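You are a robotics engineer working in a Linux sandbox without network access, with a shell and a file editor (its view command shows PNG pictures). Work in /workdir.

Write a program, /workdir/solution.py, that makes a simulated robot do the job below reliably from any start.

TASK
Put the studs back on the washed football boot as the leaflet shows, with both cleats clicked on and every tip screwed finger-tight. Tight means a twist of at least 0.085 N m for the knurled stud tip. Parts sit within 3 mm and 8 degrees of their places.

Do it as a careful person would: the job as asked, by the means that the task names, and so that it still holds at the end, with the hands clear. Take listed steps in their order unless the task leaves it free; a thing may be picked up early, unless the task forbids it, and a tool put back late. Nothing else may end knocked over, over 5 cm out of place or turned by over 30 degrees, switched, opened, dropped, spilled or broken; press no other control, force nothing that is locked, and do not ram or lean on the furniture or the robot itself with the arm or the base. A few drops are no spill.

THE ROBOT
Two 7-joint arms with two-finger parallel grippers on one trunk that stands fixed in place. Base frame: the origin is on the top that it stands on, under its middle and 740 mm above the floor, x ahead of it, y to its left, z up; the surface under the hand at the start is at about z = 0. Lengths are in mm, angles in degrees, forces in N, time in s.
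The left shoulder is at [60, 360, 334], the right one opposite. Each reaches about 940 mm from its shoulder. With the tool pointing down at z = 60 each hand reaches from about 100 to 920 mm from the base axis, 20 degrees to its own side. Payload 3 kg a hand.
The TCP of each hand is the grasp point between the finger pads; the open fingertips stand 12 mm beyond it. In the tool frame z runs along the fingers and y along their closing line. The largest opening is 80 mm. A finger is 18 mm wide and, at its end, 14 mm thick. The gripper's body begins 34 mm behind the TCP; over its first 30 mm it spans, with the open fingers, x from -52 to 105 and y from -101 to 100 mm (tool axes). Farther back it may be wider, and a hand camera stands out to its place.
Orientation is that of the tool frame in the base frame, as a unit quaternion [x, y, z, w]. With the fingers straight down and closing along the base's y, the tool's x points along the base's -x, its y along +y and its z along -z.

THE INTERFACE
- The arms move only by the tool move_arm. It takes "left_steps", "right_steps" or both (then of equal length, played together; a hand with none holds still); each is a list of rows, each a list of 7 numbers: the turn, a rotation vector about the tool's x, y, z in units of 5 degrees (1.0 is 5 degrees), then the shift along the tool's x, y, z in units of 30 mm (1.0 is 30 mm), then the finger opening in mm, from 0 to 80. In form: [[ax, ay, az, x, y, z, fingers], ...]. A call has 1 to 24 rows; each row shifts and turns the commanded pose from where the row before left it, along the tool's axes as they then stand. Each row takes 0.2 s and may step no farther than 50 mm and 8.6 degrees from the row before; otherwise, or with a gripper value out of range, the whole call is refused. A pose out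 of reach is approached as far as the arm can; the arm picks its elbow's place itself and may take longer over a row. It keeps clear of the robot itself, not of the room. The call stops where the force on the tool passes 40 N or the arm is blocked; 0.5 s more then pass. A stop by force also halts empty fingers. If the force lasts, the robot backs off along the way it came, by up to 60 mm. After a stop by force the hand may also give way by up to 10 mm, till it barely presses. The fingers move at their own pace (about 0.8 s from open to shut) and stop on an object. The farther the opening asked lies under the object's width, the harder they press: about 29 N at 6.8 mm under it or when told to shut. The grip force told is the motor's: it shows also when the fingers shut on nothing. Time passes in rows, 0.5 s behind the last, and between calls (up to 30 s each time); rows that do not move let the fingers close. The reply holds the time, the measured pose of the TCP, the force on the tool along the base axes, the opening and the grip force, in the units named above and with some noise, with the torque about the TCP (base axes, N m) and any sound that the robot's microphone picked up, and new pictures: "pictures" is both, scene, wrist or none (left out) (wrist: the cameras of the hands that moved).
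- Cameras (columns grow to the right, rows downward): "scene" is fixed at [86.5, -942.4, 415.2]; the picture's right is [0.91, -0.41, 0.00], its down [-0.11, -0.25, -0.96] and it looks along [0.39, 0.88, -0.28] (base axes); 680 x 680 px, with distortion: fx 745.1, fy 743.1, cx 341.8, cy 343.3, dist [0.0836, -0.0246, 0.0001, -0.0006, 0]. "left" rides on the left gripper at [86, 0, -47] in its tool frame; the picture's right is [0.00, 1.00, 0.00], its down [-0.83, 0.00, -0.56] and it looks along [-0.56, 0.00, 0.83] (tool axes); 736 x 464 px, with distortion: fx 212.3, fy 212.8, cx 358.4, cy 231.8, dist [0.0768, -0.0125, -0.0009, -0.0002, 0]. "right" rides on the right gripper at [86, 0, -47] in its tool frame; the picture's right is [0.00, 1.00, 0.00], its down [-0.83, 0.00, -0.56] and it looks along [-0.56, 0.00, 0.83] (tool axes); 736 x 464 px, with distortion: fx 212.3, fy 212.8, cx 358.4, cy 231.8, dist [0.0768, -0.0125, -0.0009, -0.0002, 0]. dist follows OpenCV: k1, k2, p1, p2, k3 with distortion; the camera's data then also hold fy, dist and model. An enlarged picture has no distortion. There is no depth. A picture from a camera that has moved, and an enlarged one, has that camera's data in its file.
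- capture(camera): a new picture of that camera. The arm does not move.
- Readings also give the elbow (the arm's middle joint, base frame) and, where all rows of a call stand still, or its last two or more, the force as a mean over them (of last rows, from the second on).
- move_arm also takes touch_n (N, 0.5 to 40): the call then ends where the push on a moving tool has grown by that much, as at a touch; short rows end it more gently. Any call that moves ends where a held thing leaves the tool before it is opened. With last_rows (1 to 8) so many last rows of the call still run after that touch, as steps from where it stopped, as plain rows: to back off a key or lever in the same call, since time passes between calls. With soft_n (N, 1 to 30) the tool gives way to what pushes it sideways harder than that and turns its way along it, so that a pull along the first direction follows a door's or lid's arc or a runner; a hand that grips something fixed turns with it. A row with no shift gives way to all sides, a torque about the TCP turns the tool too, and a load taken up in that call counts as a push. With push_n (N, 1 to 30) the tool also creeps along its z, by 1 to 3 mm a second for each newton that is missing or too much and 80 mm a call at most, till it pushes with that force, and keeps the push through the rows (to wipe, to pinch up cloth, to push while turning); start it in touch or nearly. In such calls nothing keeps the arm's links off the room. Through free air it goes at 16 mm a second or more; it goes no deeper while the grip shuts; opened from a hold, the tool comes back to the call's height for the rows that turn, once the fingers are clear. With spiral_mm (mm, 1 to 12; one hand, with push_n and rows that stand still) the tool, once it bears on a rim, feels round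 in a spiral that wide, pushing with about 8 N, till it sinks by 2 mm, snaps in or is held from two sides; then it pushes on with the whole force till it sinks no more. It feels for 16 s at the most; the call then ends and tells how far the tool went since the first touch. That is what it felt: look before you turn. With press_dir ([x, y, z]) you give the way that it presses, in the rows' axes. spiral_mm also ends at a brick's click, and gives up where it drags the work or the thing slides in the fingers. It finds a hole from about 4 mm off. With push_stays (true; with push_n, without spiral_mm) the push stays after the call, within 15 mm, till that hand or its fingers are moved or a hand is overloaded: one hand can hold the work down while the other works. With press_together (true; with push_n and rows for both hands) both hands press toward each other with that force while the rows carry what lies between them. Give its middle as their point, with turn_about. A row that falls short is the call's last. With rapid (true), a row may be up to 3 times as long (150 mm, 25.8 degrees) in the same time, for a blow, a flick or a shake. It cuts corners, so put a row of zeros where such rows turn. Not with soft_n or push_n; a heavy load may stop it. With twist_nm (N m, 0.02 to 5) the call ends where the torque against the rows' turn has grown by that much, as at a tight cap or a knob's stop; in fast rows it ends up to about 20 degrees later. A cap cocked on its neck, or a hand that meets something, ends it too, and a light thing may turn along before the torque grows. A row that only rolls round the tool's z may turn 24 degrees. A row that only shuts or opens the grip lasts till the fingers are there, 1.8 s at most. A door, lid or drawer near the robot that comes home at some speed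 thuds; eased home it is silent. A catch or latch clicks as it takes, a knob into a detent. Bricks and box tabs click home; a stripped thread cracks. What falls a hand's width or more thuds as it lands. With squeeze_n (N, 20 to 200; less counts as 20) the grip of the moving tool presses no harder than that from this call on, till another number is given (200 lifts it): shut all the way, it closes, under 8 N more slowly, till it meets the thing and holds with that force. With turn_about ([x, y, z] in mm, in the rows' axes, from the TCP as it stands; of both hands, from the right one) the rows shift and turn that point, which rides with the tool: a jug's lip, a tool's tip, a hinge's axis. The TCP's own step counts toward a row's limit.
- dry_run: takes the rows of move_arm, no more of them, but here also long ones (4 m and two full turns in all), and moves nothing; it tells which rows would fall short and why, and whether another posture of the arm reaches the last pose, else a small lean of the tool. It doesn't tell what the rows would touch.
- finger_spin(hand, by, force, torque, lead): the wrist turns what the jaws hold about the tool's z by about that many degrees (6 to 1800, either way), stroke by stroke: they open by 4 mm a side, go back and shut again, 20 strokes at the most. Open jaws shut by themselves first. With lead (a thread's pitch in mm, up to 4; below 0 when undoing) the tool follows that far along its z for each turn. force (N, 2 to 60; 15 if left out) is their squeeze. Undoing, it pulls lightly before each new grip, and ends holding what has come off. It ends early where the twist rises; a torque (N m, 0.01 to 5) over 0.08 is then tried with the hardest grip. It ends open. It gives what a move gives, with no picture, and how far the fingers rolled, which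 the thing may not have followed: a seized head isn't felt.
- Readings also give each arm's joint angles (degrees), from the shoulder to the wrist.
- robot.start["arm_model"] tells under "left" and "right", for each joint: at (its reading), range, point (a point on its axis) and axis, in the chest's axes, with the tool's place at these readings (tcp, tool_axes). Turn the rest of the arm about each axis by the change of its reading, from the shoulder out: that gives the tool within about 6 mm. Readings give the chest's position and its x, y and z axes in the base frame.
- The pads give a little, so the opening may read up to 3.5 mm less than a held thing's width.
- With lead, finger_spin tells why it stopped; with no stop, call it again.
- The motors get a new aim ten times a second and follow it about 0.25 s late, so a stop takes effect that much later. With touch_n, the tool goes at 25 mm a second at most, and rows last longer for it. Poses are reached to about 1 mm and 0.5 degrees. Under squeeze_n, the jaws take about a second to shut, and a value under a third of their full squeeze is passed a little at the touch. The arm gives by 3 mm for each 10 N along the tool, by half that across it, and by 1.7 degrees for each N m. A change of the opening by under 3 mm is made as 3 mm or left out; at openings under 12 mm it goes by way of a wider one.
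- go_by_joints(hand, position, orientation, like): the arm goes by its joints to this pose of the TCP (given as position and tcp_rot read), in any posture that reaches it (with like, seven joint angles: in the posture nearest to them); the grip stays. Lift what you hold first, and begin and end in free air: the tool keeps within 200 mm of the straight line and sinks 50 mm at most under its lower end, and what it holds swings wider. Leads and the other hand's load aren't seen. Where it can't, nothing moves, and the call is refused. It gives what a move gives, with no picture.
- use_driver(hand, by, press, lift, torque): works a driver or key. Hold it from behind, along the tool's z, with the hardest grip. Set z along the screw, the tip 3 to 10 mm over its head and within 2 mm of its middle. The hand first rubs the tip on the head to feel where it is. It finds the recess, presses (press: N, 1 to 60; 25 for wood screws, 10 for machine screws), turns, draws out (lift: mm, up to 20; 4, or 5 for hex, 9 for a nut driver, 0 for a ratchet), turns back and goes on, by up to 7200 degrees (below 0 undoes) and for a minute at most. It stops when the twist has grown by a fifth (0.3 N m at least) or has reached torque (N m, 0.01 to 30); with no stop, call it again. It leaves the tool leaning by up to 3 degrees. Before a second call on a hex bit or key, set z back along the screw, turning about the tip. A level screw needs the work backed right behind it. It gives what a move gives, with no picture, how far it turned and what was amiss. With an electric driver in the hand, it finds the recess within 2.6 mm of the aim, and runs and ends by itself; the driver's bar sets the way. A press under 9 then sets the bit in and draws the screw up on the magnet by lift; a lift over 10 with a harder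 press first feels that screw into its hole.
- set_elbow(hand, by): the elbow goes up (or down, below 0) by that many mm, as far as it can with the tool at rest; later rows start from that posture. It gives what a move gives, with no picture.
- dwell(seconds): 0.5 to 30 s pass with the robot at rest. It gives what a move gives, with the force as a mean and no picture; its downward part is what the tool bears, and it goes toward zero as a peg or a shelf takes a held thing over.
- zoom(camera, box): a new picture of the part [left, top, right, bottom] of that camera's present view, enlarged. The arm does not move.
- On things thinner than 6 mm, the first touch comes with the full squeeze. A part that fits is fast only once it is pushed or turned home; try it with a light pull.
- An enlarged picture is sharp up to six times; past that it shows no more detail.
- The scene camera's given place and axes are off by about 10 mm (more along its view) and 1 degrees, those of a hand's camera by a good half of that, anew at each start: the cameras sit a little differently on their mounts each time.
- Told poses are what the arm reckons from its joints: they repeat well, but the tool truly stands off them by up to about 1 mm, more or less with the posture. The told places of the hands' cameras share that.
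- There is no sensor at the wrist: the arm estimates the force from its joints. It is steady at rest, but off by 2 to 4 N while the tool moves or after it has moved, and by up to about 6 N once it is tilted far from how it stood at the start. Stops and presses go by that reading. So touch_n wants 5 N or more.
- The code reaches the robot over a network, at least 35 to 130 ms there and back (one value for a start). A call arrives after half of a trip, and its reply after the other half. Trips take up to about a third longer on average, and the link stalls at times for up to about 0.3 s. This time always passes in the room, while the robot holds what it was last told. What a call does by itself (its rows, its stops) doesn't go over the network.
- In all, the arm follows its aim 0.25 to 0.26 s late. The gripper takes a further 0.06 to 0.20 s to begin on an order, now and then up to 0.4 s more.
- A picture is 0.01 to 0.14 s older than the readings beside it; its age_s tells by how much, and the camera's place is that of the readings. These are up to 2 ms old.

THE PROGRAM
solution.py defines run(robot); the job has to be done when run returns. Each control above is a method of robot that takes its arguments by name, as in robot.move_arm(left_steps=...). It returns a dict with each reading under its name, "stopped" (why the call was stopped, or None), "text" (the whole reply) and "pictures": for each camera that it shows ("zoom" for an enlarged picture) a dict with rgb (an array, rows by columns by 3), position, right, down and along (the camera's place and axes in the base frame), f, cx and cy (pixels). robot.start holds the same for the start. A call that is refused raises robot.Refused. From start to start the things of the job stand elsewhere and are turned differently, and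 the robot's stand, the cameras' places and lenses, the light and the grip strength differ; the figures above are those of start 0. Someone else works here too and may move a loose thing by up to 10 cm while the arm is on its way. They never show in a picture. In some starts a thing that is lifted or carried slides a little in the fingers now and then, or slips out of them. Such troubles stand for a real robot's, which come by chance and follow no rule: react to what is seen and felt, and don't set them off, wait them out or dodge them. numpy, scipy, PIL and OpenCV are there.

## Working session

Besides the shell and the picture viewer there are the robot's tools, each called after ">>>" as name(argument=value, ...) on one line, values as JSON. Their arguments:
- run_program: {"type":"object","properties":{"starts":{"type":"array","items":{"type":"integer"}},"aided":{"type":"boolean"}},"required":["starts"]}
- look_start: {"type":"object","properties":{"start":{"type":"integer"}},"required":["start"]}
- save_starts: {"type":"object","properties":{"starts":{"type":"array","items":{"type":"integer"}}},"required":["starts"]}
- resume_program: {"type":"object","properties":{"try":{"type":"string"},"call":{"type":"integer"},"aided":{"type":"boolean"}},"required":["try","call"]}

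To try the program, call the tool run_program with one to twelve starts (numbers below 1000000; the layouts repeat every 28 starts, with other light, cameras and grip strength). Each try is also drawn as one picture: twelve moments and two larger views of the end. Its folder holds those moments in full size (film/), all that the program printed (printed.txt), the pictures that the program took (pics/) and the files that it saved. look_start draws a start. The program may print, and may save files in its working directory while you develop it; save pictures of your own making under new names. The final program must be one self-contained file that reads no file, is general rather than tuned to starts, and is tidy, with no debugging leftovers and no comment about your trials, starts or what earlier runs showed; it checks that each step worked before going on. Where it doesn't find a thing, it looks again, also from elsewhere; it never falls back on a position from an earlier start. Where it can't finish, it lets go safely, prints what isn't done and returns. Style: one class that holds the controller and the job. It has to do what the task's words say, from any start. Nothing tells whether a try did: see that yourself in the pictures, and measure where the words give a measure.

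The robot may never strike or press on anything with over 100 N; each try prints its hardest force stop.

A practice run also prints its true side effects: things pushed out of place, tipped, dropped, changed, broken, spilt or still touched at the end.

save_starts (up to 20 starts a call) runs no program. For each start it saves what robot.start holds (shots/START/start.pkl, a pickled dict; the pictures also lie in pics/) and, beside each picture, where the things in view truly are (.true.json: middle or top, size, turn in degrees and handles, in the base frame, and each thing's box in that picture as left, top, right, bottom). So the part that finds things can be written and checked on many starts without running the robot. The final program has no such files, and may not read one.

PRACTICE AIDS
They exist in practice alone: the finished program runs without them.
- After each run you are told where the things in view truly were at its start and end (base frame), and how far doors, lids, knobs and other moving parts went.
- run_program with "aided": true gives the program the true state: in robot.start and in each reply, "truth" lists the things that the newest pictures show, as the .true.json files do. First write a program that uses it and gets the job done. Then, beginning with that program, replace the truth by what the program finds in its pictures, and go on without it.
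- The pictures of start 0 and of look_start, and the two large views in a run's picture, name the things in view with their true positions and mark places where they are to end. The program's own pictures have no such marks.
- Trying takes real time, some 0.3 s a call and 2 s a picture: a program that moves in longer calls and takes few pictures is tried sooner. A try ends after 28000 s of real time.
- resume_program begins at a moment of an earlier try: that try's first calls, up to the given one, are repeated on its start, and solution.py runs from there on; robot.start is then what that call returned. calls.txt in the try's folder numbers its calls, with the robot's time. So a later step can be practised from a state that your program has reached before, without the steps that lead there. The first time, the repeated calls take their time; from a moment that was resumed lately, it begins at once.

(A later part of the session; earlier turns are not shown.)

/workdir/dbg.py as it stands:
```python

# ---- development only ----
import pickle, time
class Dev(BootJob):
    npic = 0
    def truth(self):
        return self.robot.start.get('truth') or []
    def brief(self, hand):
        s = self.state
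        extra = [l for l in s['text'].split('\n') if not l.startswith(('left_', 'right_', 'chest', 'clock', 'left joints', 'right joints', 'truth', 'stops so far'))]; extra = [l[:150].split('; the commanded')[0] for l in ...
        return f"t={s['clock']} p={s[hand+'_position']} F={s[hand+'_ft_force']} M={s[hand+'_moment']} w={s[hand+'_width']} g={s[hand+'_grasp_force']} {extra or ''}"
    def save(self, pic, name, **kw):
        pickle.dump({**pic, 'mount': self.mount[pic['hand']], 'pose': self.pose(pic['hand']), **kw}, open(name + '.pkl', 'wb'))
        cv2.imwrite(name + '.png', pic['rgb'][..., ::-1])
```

>>> run_program(starts=[0], aided=true)

```text
start 0: the program crashed; ended at 18 s after 12 calls; force stops 0; side effects: boot cleat0 is still touched; picture: runs/011_start0/film.png
truly, at the start (base frame, mm): orange stud collar middle [228.0, 296.0, 21.0], turned -89.0 degrees; orange stud collar middle [229.0, 246.0, 21.0], turned -89.0 degrees; white stud collar middle [230.0, 197.0, 20.0], turned -89.0 degrees; white stud collar middle [231.0, 147.0, 20.0], turned -89.0 degrees; white stud collar middle [278.0, 298.0, 20.0], turned -89.0 degrees; white stud collar middle [279.0, 248.0, 20.0], turned -89.0 degrees; blue cleat middle [423.0, 10.0, 7.0], turned -38.0 degrees; blue cleat middle [212.0, 94.0, 7.0], turned 157.0 degrees; knurled stud tip middle [442.0, -40.0, 8.0], turned 111.0 degrees; knurled stud tip middle [209.0, -88.0, 8.0], turned 74.0 degrees; knurled stud tip middle [293.0, -284.0, 8.0], turned -156.0 degrees; knurled stud tip middle [364.0, 63.0, 8.0], turned -22.0 degrees; knurled stud tip middle [230.0, -172.0, 8.0], turned 124.0 degrees; knurled stud tip middle [250.0, -392.0, 8.0], turned 78.0 degrees; boot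 leaflet middle [644.0, -278.0, 133.0], turned -85.0 degrees
truly, at the end (base frame, mm): orange stud collar middle [228.0, 296.0, 21.0], turned -89.0 degrees; orange stud collar middle [229.0, 246.0, 21.0], turned -89.0 degrees; white stud collar middle [230.0, 197.0, 20.0], turned -89.0 degrees; white stud collar middle [231.0, 147.0, 20.0], turned -89.0 degrees; white stud collar middle [278.0, 298.0, 20.0], turned -89.0 degrees; white stud collar middle [279.0, 248.0, 20.0], turned -89.0 degrees; blue cleat middle [423.0, 10.0, 57.0], turned -38.0 degrees; blue cleat middle [212.0, 94.0, 7.0], turned 157.0 degrees; knurled stud tip middle [442.0, -40.0, 8.0], turned 111.0 degrees; knurled stud tip middle [209.0, -88.0, 8.0], turned 74.0 degrees; knurled stud tip middle [293.0, -284.0, 8.0], turned -156.0 degrees; knurled stud tip middle [364.0, 63.0, 8.0], turned -22.0 degrees; knurled stud tip middle [230.0, -172.0, 8.0], turned 124.0 degrees; knurled stud tip middle [250.0, -392.0, 8.0], turned 78.0 degrees; football boot middle [290.0, -50.0, 96.0], turned -90.0 degrees; peg board middle [254.0, 222.0, 10.0], turned -89.0 degrees
cleat seen [423.06  10.24   7.04] 0.65 5 0.76
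shut t=16.3 p=[423.4, 10.7, 13.8] F=[-0.4, 0.7, 0.6] M=[0.14, -0.03, 0.01] w=12.8 g=29.5 
held [-0.35  0.    6.76] [-1.07 -0.18  7.18] 0.54
Traceback (most recent call last):
  File "solution.py", line 829, in run
    side(j, h, rel, 'cleat_side')
    ~~~~^^^^^^^^^^^^^^^^^^^^^^^^^
  File "solution.py", line 820, in side
    goto(j, h, P, j.attitude(a, t))
    ~~~~^^^^^^^^^^^^^^^^^^^^^^^^^^^
  File "solution.py", line 777, in goto
    j.travel(h, j.best_posture(h, np.array(p, float), A, 5)[0])
                ~~~~~~~~~~~~~~~~~~~~~~~~~~~~~~~~~~~~~~~~~~~^^^
TypeError: 'NoneType' object is not subscriptable
```

```bash
cd /workdir && ls && wc -l job.py dbg.py pre0.py exp3.py
```

```text
ba0.pkl
ba0.py
dbg.py
dims.py
exp1.py
exp2.py
exp3.py
gridg.py
job.py
lib0.py
meas.py
mk.sh
mont.py
off.py
pics
pre0.py
runs
shots
solution.py
start0
t1.py
v
  748 job.py
   14 dbg.py
   44 pre0.py
   96 exp3.py
  902 total
```

```bash
cd /workdir && sed -n 1,420p job.py
```

```text
"""Puts the cleats, collars and tips back on a football boot that stands sole up.

Lengths are in mm, angles in degrees; places are in the base frame unless a name says otherwise.
"""
import itertools

import cv2
import numpy as np
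from scipy.optimize import least_squares, minimize
from scipy.spatial.transform import Rotation

HANDS = ("left", "right")
UP = np.array([0.0, 0.0, 1.0])

# The arms: link offsets in each link's own axes, and the signs that mirror the left arm's joints.
UPPER_ARM = np.array([82.5, 0.0, 316.0])
FOREARM = np.array([-82.5, 0.0, 384.0])
WRIST = np.array([-88.0, 0.0, 207.0])
MIRROR = {"left": np.array([-1, 1, -1, 1, -1, 1, -1]), "right": np.ones(7)}
FINGERTIP = 12.0

# The boot, from its middle, with the heel toward +y: seats, and (y, half width, underside) of its body.
BUSHES = np.array([[-21, 91, 150.0], [21, 91, 150.0], [-28, -5, 146.4], [28, -5, 146.4],
                   [-29, -50, 146.4], [29, -50, 146.4]])
PEGS = np.array([[0, -27, 147.3], [-3, -90, 147.3]])
SOLE = 141.0
BOOT_BODY = np.array([[-130, 2, 105], [-120, 23, 103], [-100, 38, 96], [-70, 46, 85], [-45, 48, 75], [-10, 43, 52],
                      [10, 41, 40], [80, 39, 42], [100, 37, 42], [115, 28, 44], [125, 14, 70], [130, 2, 100]], float)

# The parts: (radius, height) outlines about their middles, the height of the body that the pads take,
# and how far above a standing part's foot the fingertips stay.
SHAPES = {
    "cleat": {"profile": np.array([[0, -7], [6.9, -7], [6.9, 0.5], [4.1, 7], [0, 7]]), "grip": -3.0, "fingertips": 1.5},
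    "orange": {"profile": np.array([[5.4, -5], [8.75, -5], [8.75, 4.2], [8, 5], [6.2, 5], [5.4, 4.2]]),
               "grip": 0.0, "fingertips": 2.0},
    "white": {"profile": np.array([[5.4, -3.5], [8.75, -3.5], [8.75, 2.7], [8, 3.5], [6.2, 3.5], [5.4, 2.7]]),
              "grip": 0.0, "fingertips": 1.3},
    "tip": {"profile": np.array([[0, -8], [2.4, -8], [2.4, -2.5], [6.85, -2.5], [6.85, 5.5], [4.4, 8.3], [0, 8.3]]),
            "grip": 1.5, "fingertips": 6.8},
}


class Trouble(Exception):
    """A step did not work."""


class BootJob:
    """The controller of both arms and the job."""

    def __init__(self, robot):
        self.robot = robot
        self.state = robot.start
        model = robot.start["arm_model"]
        self.shoulder = {h: np.add(robot.start["chest position"], model[h]["point"][1]) for h in HANDS}
        self.limits = {h: np.array(model[h]["range"], float) for h in HANDS}
        self.opening = dict.fromkeys(HANDS, 80.0)
        self.mount = {h: np.zeros(6) for h in HANDS}
        self.lens = {h: self.lens_in_tool(h) for h in HANDS}
        self.sole = {}
        self.boot = None
        self.leaflet = None
        self.boards = []
        self.loose = []
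        self.shell = self.gripper_shell()

    # ------------------------------------------------------------------ geometry

    @staticmethod
    def turn(axis, degrees):
        """Rotation matrices about the axis 0, 1 or 2, for an angle or an array of angles."""
        angle = np.radians(np.asarray(degrees, float))
        i, j = (axis + 1) % 3, (axis + 2) % 3
        matrix = np.zeros(angle.shape + (3, 3))
        matrix[..., axis, axis] = 1
        matrix[..., i, i] = matrix[..., j, j] = np.cos(angle)
        matrix[..., j, i] = np.sin(angle)
        matrix[..., i, j] = -np.sin(angle)
        return matrix

    def attitude(self, yaw, tilt=0.0):
        """The tool pointing down, turned by yaw and tilted about its closing line (above 0 lifts the camera)."""
        return self.turn(2, yaw) @ self.turn(1, 180 + tilt)

    @staticmethod
    def unit(vector):
        return vector / np.maximum(np.linalg.norm(vector, axis=-1, keepdims=True), 1e-9)

    @staticmethod
    def angle_between(first, second):
        return np.degrees(Rotation.from_matrix(first.T @ second).magnitude())

    # ------------------------------------------------------------------ kinematics

    def links(self, hand, joints):
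        """Places of elbow, wrist and TCP, and the axes of each link, for rows of joint angles."""
        angles = np.atleast_2d(joints) * MIRROR[hand]
        axes = list(itertools.accumulate((self.turn(2 - k % 2, angles[:, k]) for k in range(7)), np.matmul))
        elbow = self.shoulder[hand] + axes[2] @ UPPER_ARM
        wrist = elbow + axes[3] @ FOREARM
        return elbow, wrist, wrist + axes[5] @ WRIST, axes

    def postures(self, hand, place, axes, margin=5.0):
        """Rows of joint angles that reach a pose, found for a fine series of angles of the last joint."""
        last = np.arange(-209.0, 209.0, 1.5)
        sixth = axes @ self.turn(2, -last)
        reach = place - sixth @ WRIST - self.shoulder[hand]
        upper, fore = np.linalg.norm(UPPER_ARM), np.linalg.norm(FOREARM)
        straight = np.arctan2(UPPER_ARM[0], UPPER_ARM[2]) - np.arctan2(FOREARM[0], FOREARM[2])
        found = []
        with np.errstate(invalid="ignore"):
            bend = np.degrees(straight + np.arccos(((reach ** 2).sum(1) - upper ** 2 - fore ** 2) / (2 * upper * fore)))
            in_fourth = self.turn(1, -bend) @ UPPER_ARM + FOREARM
            in_sixth = np.einsum("nji,nj->ni", sixth, reach)
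            sine = np.degrees(np.arcsin(-in_sixth[:, 1] / in_fourth[:, 0]))
            for roll in (sine, 180 - sine):
                pitch = np.degrees(np.arctan2(in_fourth[:, 0] * np.cos(np.radians(roll)), in_fourth[:, 2])
                                   - np.arctan2(in_sixth[:, 0], in_sixth[:, 2]))
                third = sixth @ self.turn(1, -pitch) @ self.turn(2, -roll) @ self.turn(1, -bend)
                for sign in (1, -1):
                    first_three = np.degrees([np.arctan2(sign * third[:, 1, 2], sign * third[:, 0, 2]),
                                              sign * np.arccos(third[:, 2, 2]),
                                              np.arctan2(sign * third[:, 2, 1], -sign * third[:, 2, 0])])
                    angles = (np.array([*first_three, bend, roll, pitch]).T + 180) % 360 - 180
                    found.append(np.c_[angles, last] * MIRROR[hand])
        found = np.vstack(found)
        low, high = self.limits[hand].T
        return found[((found > low + margin) & (found < high - margin)).all(1)]

    def strain(self, hand, joints):
        """How awkward postures are: a swung elbow, a rolled forearm and joints near their limits count."""
        joints = np.atleast_2d(joints)
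        low, high = self.limits[hand].T
        room = np.minimum(joints - low, high - joints)
        near = (np.clip(1 - room / [25, 25, 25, 14, 25, 25, 30], 0, None) ** 2).sum(1)
        return (joints[:, 2] / 70) ** 2 + (joints[:, 4] / 70) ** 2 + 4 * near

    def follow(self, hand, joints, poses):
        """The postures that carry one posture on through nearby poses, or None where a limit is in the way."""
        chain = [joints]
        low, high = self.limits[hand].T
        for place, goal in poses:
            for _ in range(3):
                elbow, wrist, tcp, axes = self.links(hand, joints)
                hinges = np.array([axes[k][0][:, 2 - k % 2] for k in range(7)]) * MIRROR[hand][:, None]
                levers = tcp - np.vstack([[self.shoulder[hand]] * 3, elbow, wrist, wrist, tcp])
                jacobian = np.c_[np.cross(hinges, levers), 300 * hinges].T
                miss = np.r_[place - tcp[0], 300 * Rotation.from_matrix(goal @ axes[6][0].T).as_rotvec()]
                joints = joints + np.degrees(np.linalg.pinv(jacobian) @ miss)
            if np.linalg.norm(miss) > 1 or (joints < low + 3).any() or (joints > high - 3).any() \
                    or abs(joints - chain[-1]).max() > 15:
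                return None
            chain.append(joints)
        return np.array(chain)

    # ------------------------------------------------------------------ clearances

    @staticmethod
    def box_points(low, high, spacing):
        """Points on the faces of a box."""
        counts = [int(np.ceil((b - a) / spacing)) + 1 for a, b in zip(low, high)]
        grid = np.array(list(itertools.product(*map(np.linspace, low, high, counts))))
        return grid[((grid == low) | (grid == high)).any(1)]

    def gripper_shell(self):
        """Points on the gripper's body, its fittings and its camera, in the tool frame."""
        body = self.box_points([-1, -102, -104], [1, 102, -34], 14)
        body = np.vstack([np.c_[share * np.interp(body[:, 2], [-104, -34], [30, 20]), body[:, 1:]][
            (abs(share) == 1) | (body[:, 2] == -34) | (abs(body[:, 1]) == 102)] for share in (-1, -0.33, 0.33, 1)])
        camera = self.box_points([-13, -14, -13], [13, 14, 13], 13) @ self.turn(1, 34) + [91.5, 0, -67.5]
        rod = np.linspace([30, 0, -90], [80, 0, -68], 5)
        flange = [[45 * np.cos(a), 45 * np.sin(a), z] for a in np.radians(range(0, 360, 20)) for z in (-107, -125, -143, -160)]
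        return np.unique(np.vstack([body, camera, rod, flange, self.box_points([-53, -45, -81], [-31, 45, -44], 15),
                                    self.box_points([-42, -91, -145], [42, -45, -108], 23),
                                    self.box_points([-6, 45, -128], [6, 104, -104], 20)]), axis=0)

    def hand_points(self, opening):
        """Points on the whole hand at this opening, in the tool frame."""
        finger = np.vstack([self.box_points([-9, 0, -6], [9, 14.5, FINGERTIP], 9),
                            self.box_points([-10, 10, -34], [10, 26, -20], 20), [[-10, 21, -13], [10, 21, -13]]])
        finger = finger + [0, opening / 2, 0]
        return np.vstack([self.shell, finger, finger * [1, -1, 1]])

    def arm_balls(self, hand, joints):
        """Balls that enclose the moving links: their middles for each posture, and their radii."""
        elbow, wrist, tcp, axes = self.links(hand, joints)
        shoulder = np.broadcast_to(self.shoulder[hand], elbow.shape)
        layout = [(shoulder, 1, [0, 55, 0], 68), (shoulder, 1, [0, -55, 0], 68), (shoulder, 1, [0, 0, 100], 72),
                  (shoulder, 2, [0, 0, 190], 68), (shoulder, 2, [35, 0, 255], 72),
                  (elbow, 3, [0, 50, 0], 64), (elbow, 3, [0, -50, 0], 64), (elbow, 3, [-55, 0, 65], 72),
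                  (wrist, 4, [0, 0, -255], 64), (wrist, 4, [0, 0, -190], 66),
                  *[(wrist, 4, [0, y, z], 50) for y in (-65, 0, 65) for z in (-130, -65)],
                  *[(wrist, 4, [0, y, 0], 50) for y in (-75, -30, 30, 75)],
                  (wrist, 5, [-44, 0, 0], 52), (tcp, 6, [0, 0, -190], 50), (tcp, 6, [0, 0, -235], 50)]
        return (np.stack([origin + axes[link] @ offset for origin, link, offset, _ in layout], axis=1),
                np.array([radius for *_, radius in layout], float))

    @staticmethod
    def box_distance(points, low, high):
        beyond = np.maximum(np.subtract(low, points), np.subtract(points, high))
        return np.linalg.norm(np.maximum(beyond, 0), axis=-1) + np.minimum(beyond.max(-1), 0)

    @staticmethod
    def rod_distance(points, start, end, radius):
        start, span = np.asarray(start, float), np.subtract(end, start)
        share = np.clip((points - start) @ span / (span @ span), 0, 1)
        return np.linalg.norm(points - start - share[..., None] * span, axis=-1) - radius

    def local(self, points, pose):
        """Points in the frame of a thing that stands on the table at (x, y, yaw)."""
        return (points - [pose[0], pose[1], 0]) @ self.turn(2, pose[2])

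    def placed(self, points, pose):
        """Points of a thing's own frame in the base frame."""
        return points @ self.turn(2, -pose[2]) + [pose[0], pose[1], 0]

    def boot_distance(self, points):
        """Distance to the boot and its stand."""
        own = self.local(points, self.boot)
        x, y, z = np.moveaxis(own, -1, 0)
        stations, widths, undersides = BOOT_BODY.T
        slope = np.interp(y, stations, np.gradient(widths, stations))
        beside = np.maximum((abs(x) - np.interp(y, stations, widths)) / np.hypot(1, slope), abs(y) - stations[-1])
        beside = np.maximum(beside, abs(x) - widths.max())
        over = np.maximum(z - SOLE, 0.85 * (np.interp(y, stations, undersides) - z))
        body = np.hypot(np.maximum(beside, 0), np.maximum(over, 0)) + np.minimum(np.maximum(beside, over), 0)
        return np.minimum.reduce([body, self.box_distance(own, [-50, -22, -20], [50, 132, 8]),
                                  self.box_distance(own, [-45, -16, 0], [45, 126, 13]),
                                  self.box_distance(own, [-12, 48, 0], [12, 82, 60])])

    def leaflet_distance(self, points):
        """Distance to the leaflet, taken as a solid wedge whose face rises from the frame's y axis."""
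        own = self.local(points, self.leaflet)
        face = own[..., 2] * np.cos(LEAFLET_LEAN) - own[..., 0] * np.sin(LEAFLET_LEAN)
        return np.maximum(face, self.box_distance(own, [0, -212, -20], [200, 212, 267]))

    def room_distance(self, points):
        """Distance to the tall things: wall, camera mast, arm bases, boot and leaflet."""
        found = [self.rod_distance(points, [-10, 0, 0], [-10, 0, 40], 62),
                 self.box_distance(points, [-125, -30, 80], [68, 30, 112]),
                 self.rod_distance(points, [-20, 0, 110], [-200, 0, 800], 30),
                 self.box_distance(points, [-260, -90, 800], [-50, 90, 1000])]
        if self.boot is not None:
            found += [self.boot[0] + 480 - points[..., 0], self.boot_distance(points),
                      np.maximum(self.boot[1] + 720 - points[..., 1], points[..., 2] - 280)]
        if self.leaflet is not None:
            found.append(self.leaflet_distance(points))
        else:
            found.append(np.maximum(points[..., 2] - 275, 330 - points[..., 0]))
        return np.minimum.reduce(found)

    def base_distance(self, hand, points):
        """Distance to the fixed foot and the column of an arm."""
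        x, y, z = self.shoulder[hand]
        return np.minimum(self.rod_distance(points, [x, y, 0], [x, y, z], 70),
                          self.box_distance(points, [x - 155, y - 97, -20], [x + 73, y + 97, 25]))

    def low_distance(self, points, spare=None):
        """Distance to the boards and to the small parts, but for those at the spared place."""
        found = [np.full(points.shape[:-1], 99.0)]
        for board in self.boards:
            half = np.array(board["size"]) / [2, 2, 1]
            found.append(self.box_distance(self.local(points, board["pose"]), -half, half))
        for part in self.loose:
            if spare is None or np.linalg.norm(part["at"][:2] - spare[:2]) > 9:
                found.append(np.linalg.norm(points - part["at"], axis=-1) - 10.5)
        return np.minimum.reduce(found)

    def hand_clearance(self, places, axes, opening):
        """The least distance of the hand to the tall things and the arm bases, for each pose."""
        points = np.einsum("nij,kj->nki", axes, self.hand_points(opening)) + places[:, None]
        return np.minimum.reduce([self.room_distance(points), *(self.base_distance(h, points) for h in HANDS)]).min(1)

    def arm_clearance(self, hand, joints, partner):
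        """The least distance of the arm's links to the room, the robot and the other arm, for each posture."""
        balls, radii = self.arm_balls(hand, joints)
        _, _, tcp, axes = self.links(hand, joints)
        other = self.other(hand)
        gaps = [(np.minimum.reduce([self.room_distance(balls), balls[..., 2] - 25, self.base_distance(other, balls)])
                 - radii).min(1),
                (self.base_distance(hand, balls[:, 10:]) - radii[10:]).min(1) + 15]
        palm = np.einsum("nij,kj->nki", axes[6], PALM[:, :3]) + tcp[:, None]
        gaps.append(self.ball_gap(palm, PALM[:, 3], balls[:, :5], radii[:5]) + 15)
        gaps.append(self.ball_gap(*self.all_balls(hand, joints), *self.all_balls(other, partner)) - 10)
        return np.minimum.reduce(gaps)

    def all_balls(self, hand, joints):
        """Balls that enclose the arm and its hand."""
        balls, radii = self.arm_balls(hand, joints)
        _, _, tcp, axes = self.links(hand, joints)
        palm = np.einsum("nij,kj->nki", axes[6], PALM[:, :3]) + tcp[:, None]
        return np.concatenate([balls, palm], axis=1), np.r_[radii, PALM[:, 3]]

    @staticmethod
    def ball_gap(first, first_radii, second, second_radii):
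        gaps = np.linalg.norm(first[:, :, None] - second[:, None], axis=-1) - first_radii[:, None] - second_radii
        return gaps.min((1, 2))

    def free_air(self, hand, joints):
        """The clearance of arm, hand and load on a journey, for each posture."""
        _, _, tcp, axes = self.links(hand, joints)
        points = np.einsum("nij,kj->nki", axes[6], self.hand_points(self.opening[hand])[::3]) + tcp[:, None]
        points = np.concatenate([points, (tcp + 24 * axes[6][:, :, 2])[:, None]], axis=1)
        gaps = [self.room_distance(points), points[..., 2] - 22, *(self.base_distance(h, points) for h in HANDS)]
        if self.boot is not None:
            gaps.append(self.box_distance(self.local(points, self.boot), [-38, -100, 140], [38, 100, 163]))
        return np.minimum(np.minimum.reduce(gaps).min(1), self.arm_clearance(hand, joints, self.joints(self.other(hand))))

    # ------------------------------------------------------------------ moves

    @staticmethod
    def other(hand):
        return HANDS[hand == "left"]

    def joints(self, hand):
        return np.array(self.state[f"{hand}_joint angles"], float)

    def pose(self, hand):
        return (np.array(self.state[f"{hand}_position"], float),
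                Rotation.from_quat(self.state[f"{hand}_tcp_rot"]).as_matrix())

    def call(self, control, **arguments):
        """Runs a control that moves the robot and keeps its readings."""
        self.state = getattr(self.robot, control)(**arguments)
        return self.state

    def leg_is_free(self, hand, start, end, ends):
        """Whether a straight line of the joints keeps its distance; near the journey's ends less will do."""
        path = np.linspace(start, end, int(abs(end - start).max() / 3) + 2)
        needed = np.full(len(path), 25.0)
        for joints, clearance in ends:
            needed = np.minimum(needed, clearance - 2 + 0.5 * np.maximum(abs(path - joints).max(1) - 4, 0))
        return bool((self.free_air(hand, path) >= needed).all())

    def route(self, hand, goal):
        """Postures that lead to the goal through free air, by way of raised postures where needed."""
        start = self.joints(hand)
        ends = [(joints, self.free_air(hand, joints)[0]) for joints in (start, goal)]
        if self.leg_is_free(hand, start, goal, ends):
            return [goal]
        nodes = [start, goal]
        for joints in (start, goal):
            _, _, tcp, axes = self.links(hand, joints)
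            outward = self.unit((tcp[0] - self.shoulder[hand]) * [1, 1, 0])
            for rise, out in itertools.product((70, 160, 300), (0, 60, -60)):
                options = self.postures(hand, tcp[0] + rise * UP + out * outward, axes[6][0])
                if len(options):
                    nodes.append(options[np.linalg.norm(options - joints, axis=1).argmin()])
        for share, lean in itertools.product((0, 0.5, 1), (-10, -40)):
            joints = start + share * (goal - start)
            nodes.append(np.array([np.clip(joints[0] + joints[2], -30, 60), lean, 0, 110, 0, 70 - lean, joints[6]]))
        queue, reached = [(0.0, 0.0, [0])], set()
        while queue:
            queue.sort(reverse=True)
            _, length, chain = queue.pop()
            if chain[-1] in reached or len(chain) > 1 and not self.leg_is_free(hand, nodes[chain[-2]], nodes[chain[-1]], ends):
                continue
            if chain[-1] == 1:
                return [nodes[k] for k in chain[1:]]
            reached.add(chain[-1])
            for k in set(range(len(nodes))) - reached:
                further = length + 20 + np.linalg.norm(nodes[k] - nodes[chain[-1]])
                queue.append((further + np.linalg.norm(goal - nodes[k]), further, chain + [k]))
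        raise Trouble(f"no free way for the {hand} arm")

    def travel(self, hand, goal):
        """Takes the arm to a posture, in legs short enough to keep to the planned line."""
        start = self.joints(hand)
        for node in self.route(hand, goal):
            legs = int(np.ceil((abs(node - start) / [50, 50, 50, 50, 70, 70, 110]).max()))
            for joints in np.linspace(start, node, legs + 1)[1:]:
                _, _, tcp, axes = self.links(hand, joints)
                try:
                    self.call("go_by_joints", hand=hand, position=tcp[0].tolist(), like=joints.tolist(),
                              orientation=Rotation.from_matrix(axes[6][0]).as_quat().tolist())
                except self.robot.Refused as refusal:
                    raise Trouble(f"the {hand} arm cannot go there ({refusal})") from refusal
                if self.state["stopped"] or np.linalg.norm(self.pose(hand)[0] - tcp[0]) > 10:
                    raise Trouble(f"the {hand} arm was held up on its way")
            start = node

    def glide(self, hand, place, axes=None, step=30.0, rest=0, **options):
        """Moves the tool in a straight line from where it is measured to be."""
        here, now = self.pose(hand)
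        spin = Rotation.from_matrix(now.T @ (now if axes is None else axes)).as_rotvec(degrees=True)
        count = int(np.clip(np.ceil(max(np.linalg.norm(place - here) / step, np.linalg.norm(spin) / 6)), 1, 24 - rest))
        rows = []
        for _ in range(count):
            rows.append([*spin / count / 5, *now.T @ (place - here) / count / 30, self.opening[hand]])
            now = now @ Rotation.from_rotvec(spin / count, degrees=True).as_matrix()
        rows += [[0.0] * 6 + [self.opening[hand]]] * rest
        return self.call("move_arm", **{f"{hand}_steps": np.array(rows).tolist()}, **options)

    def fingers(self, hand, opening, **options):
        """Opens or shuts the fingers and tells the opening that they reach."""
        self.opening[hand] = float(opening)
        self.call("move_arm", **{f"{hand}_steps": [[0.0] * 6 + [float(opening)]] * 2}, **options)
        return self.state[f"{hand}_width"]

    def best_posture(self, hand, place, axes, clearance=15.0):
        """The easiest posture for a pose that keeps its distance, with its strain, or None."""
        options = self.postures(hand, place, axes)
        if len(options):
            options = options[np.argsort(self.strain(hand, options))][::max(1, len(options) // 40)]
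            gaps = self.arm_clearance(hand, options, PARKED)
            costs = np.where(gaps > clearance, self.strain(hand, options) + np.clip(1 - gaps / 50, 0, 1), np.inf)
            if np.isfinite(costs.min()):
                return options[costs.argmin()], costs.min()
        return None

    def park(self, hand):
        """Folds an arm up and out of the other arm's way."""
        if abs(self.joints(hand) - PARKED)[:6].max() > 8:
            self.travel(hand, np.r_[PARKED[:6], np.clip(self.joints(hand)[6], -120, 60)])

    # ------------------------------------------------------------------ cameras

    def lens_in_tool(self, hand):
        """A hand camera's data, with its told place and axes in the tool frame."""
        picture = self.state["pictures"][hand]
        place, axes = self.pose(hand)
```

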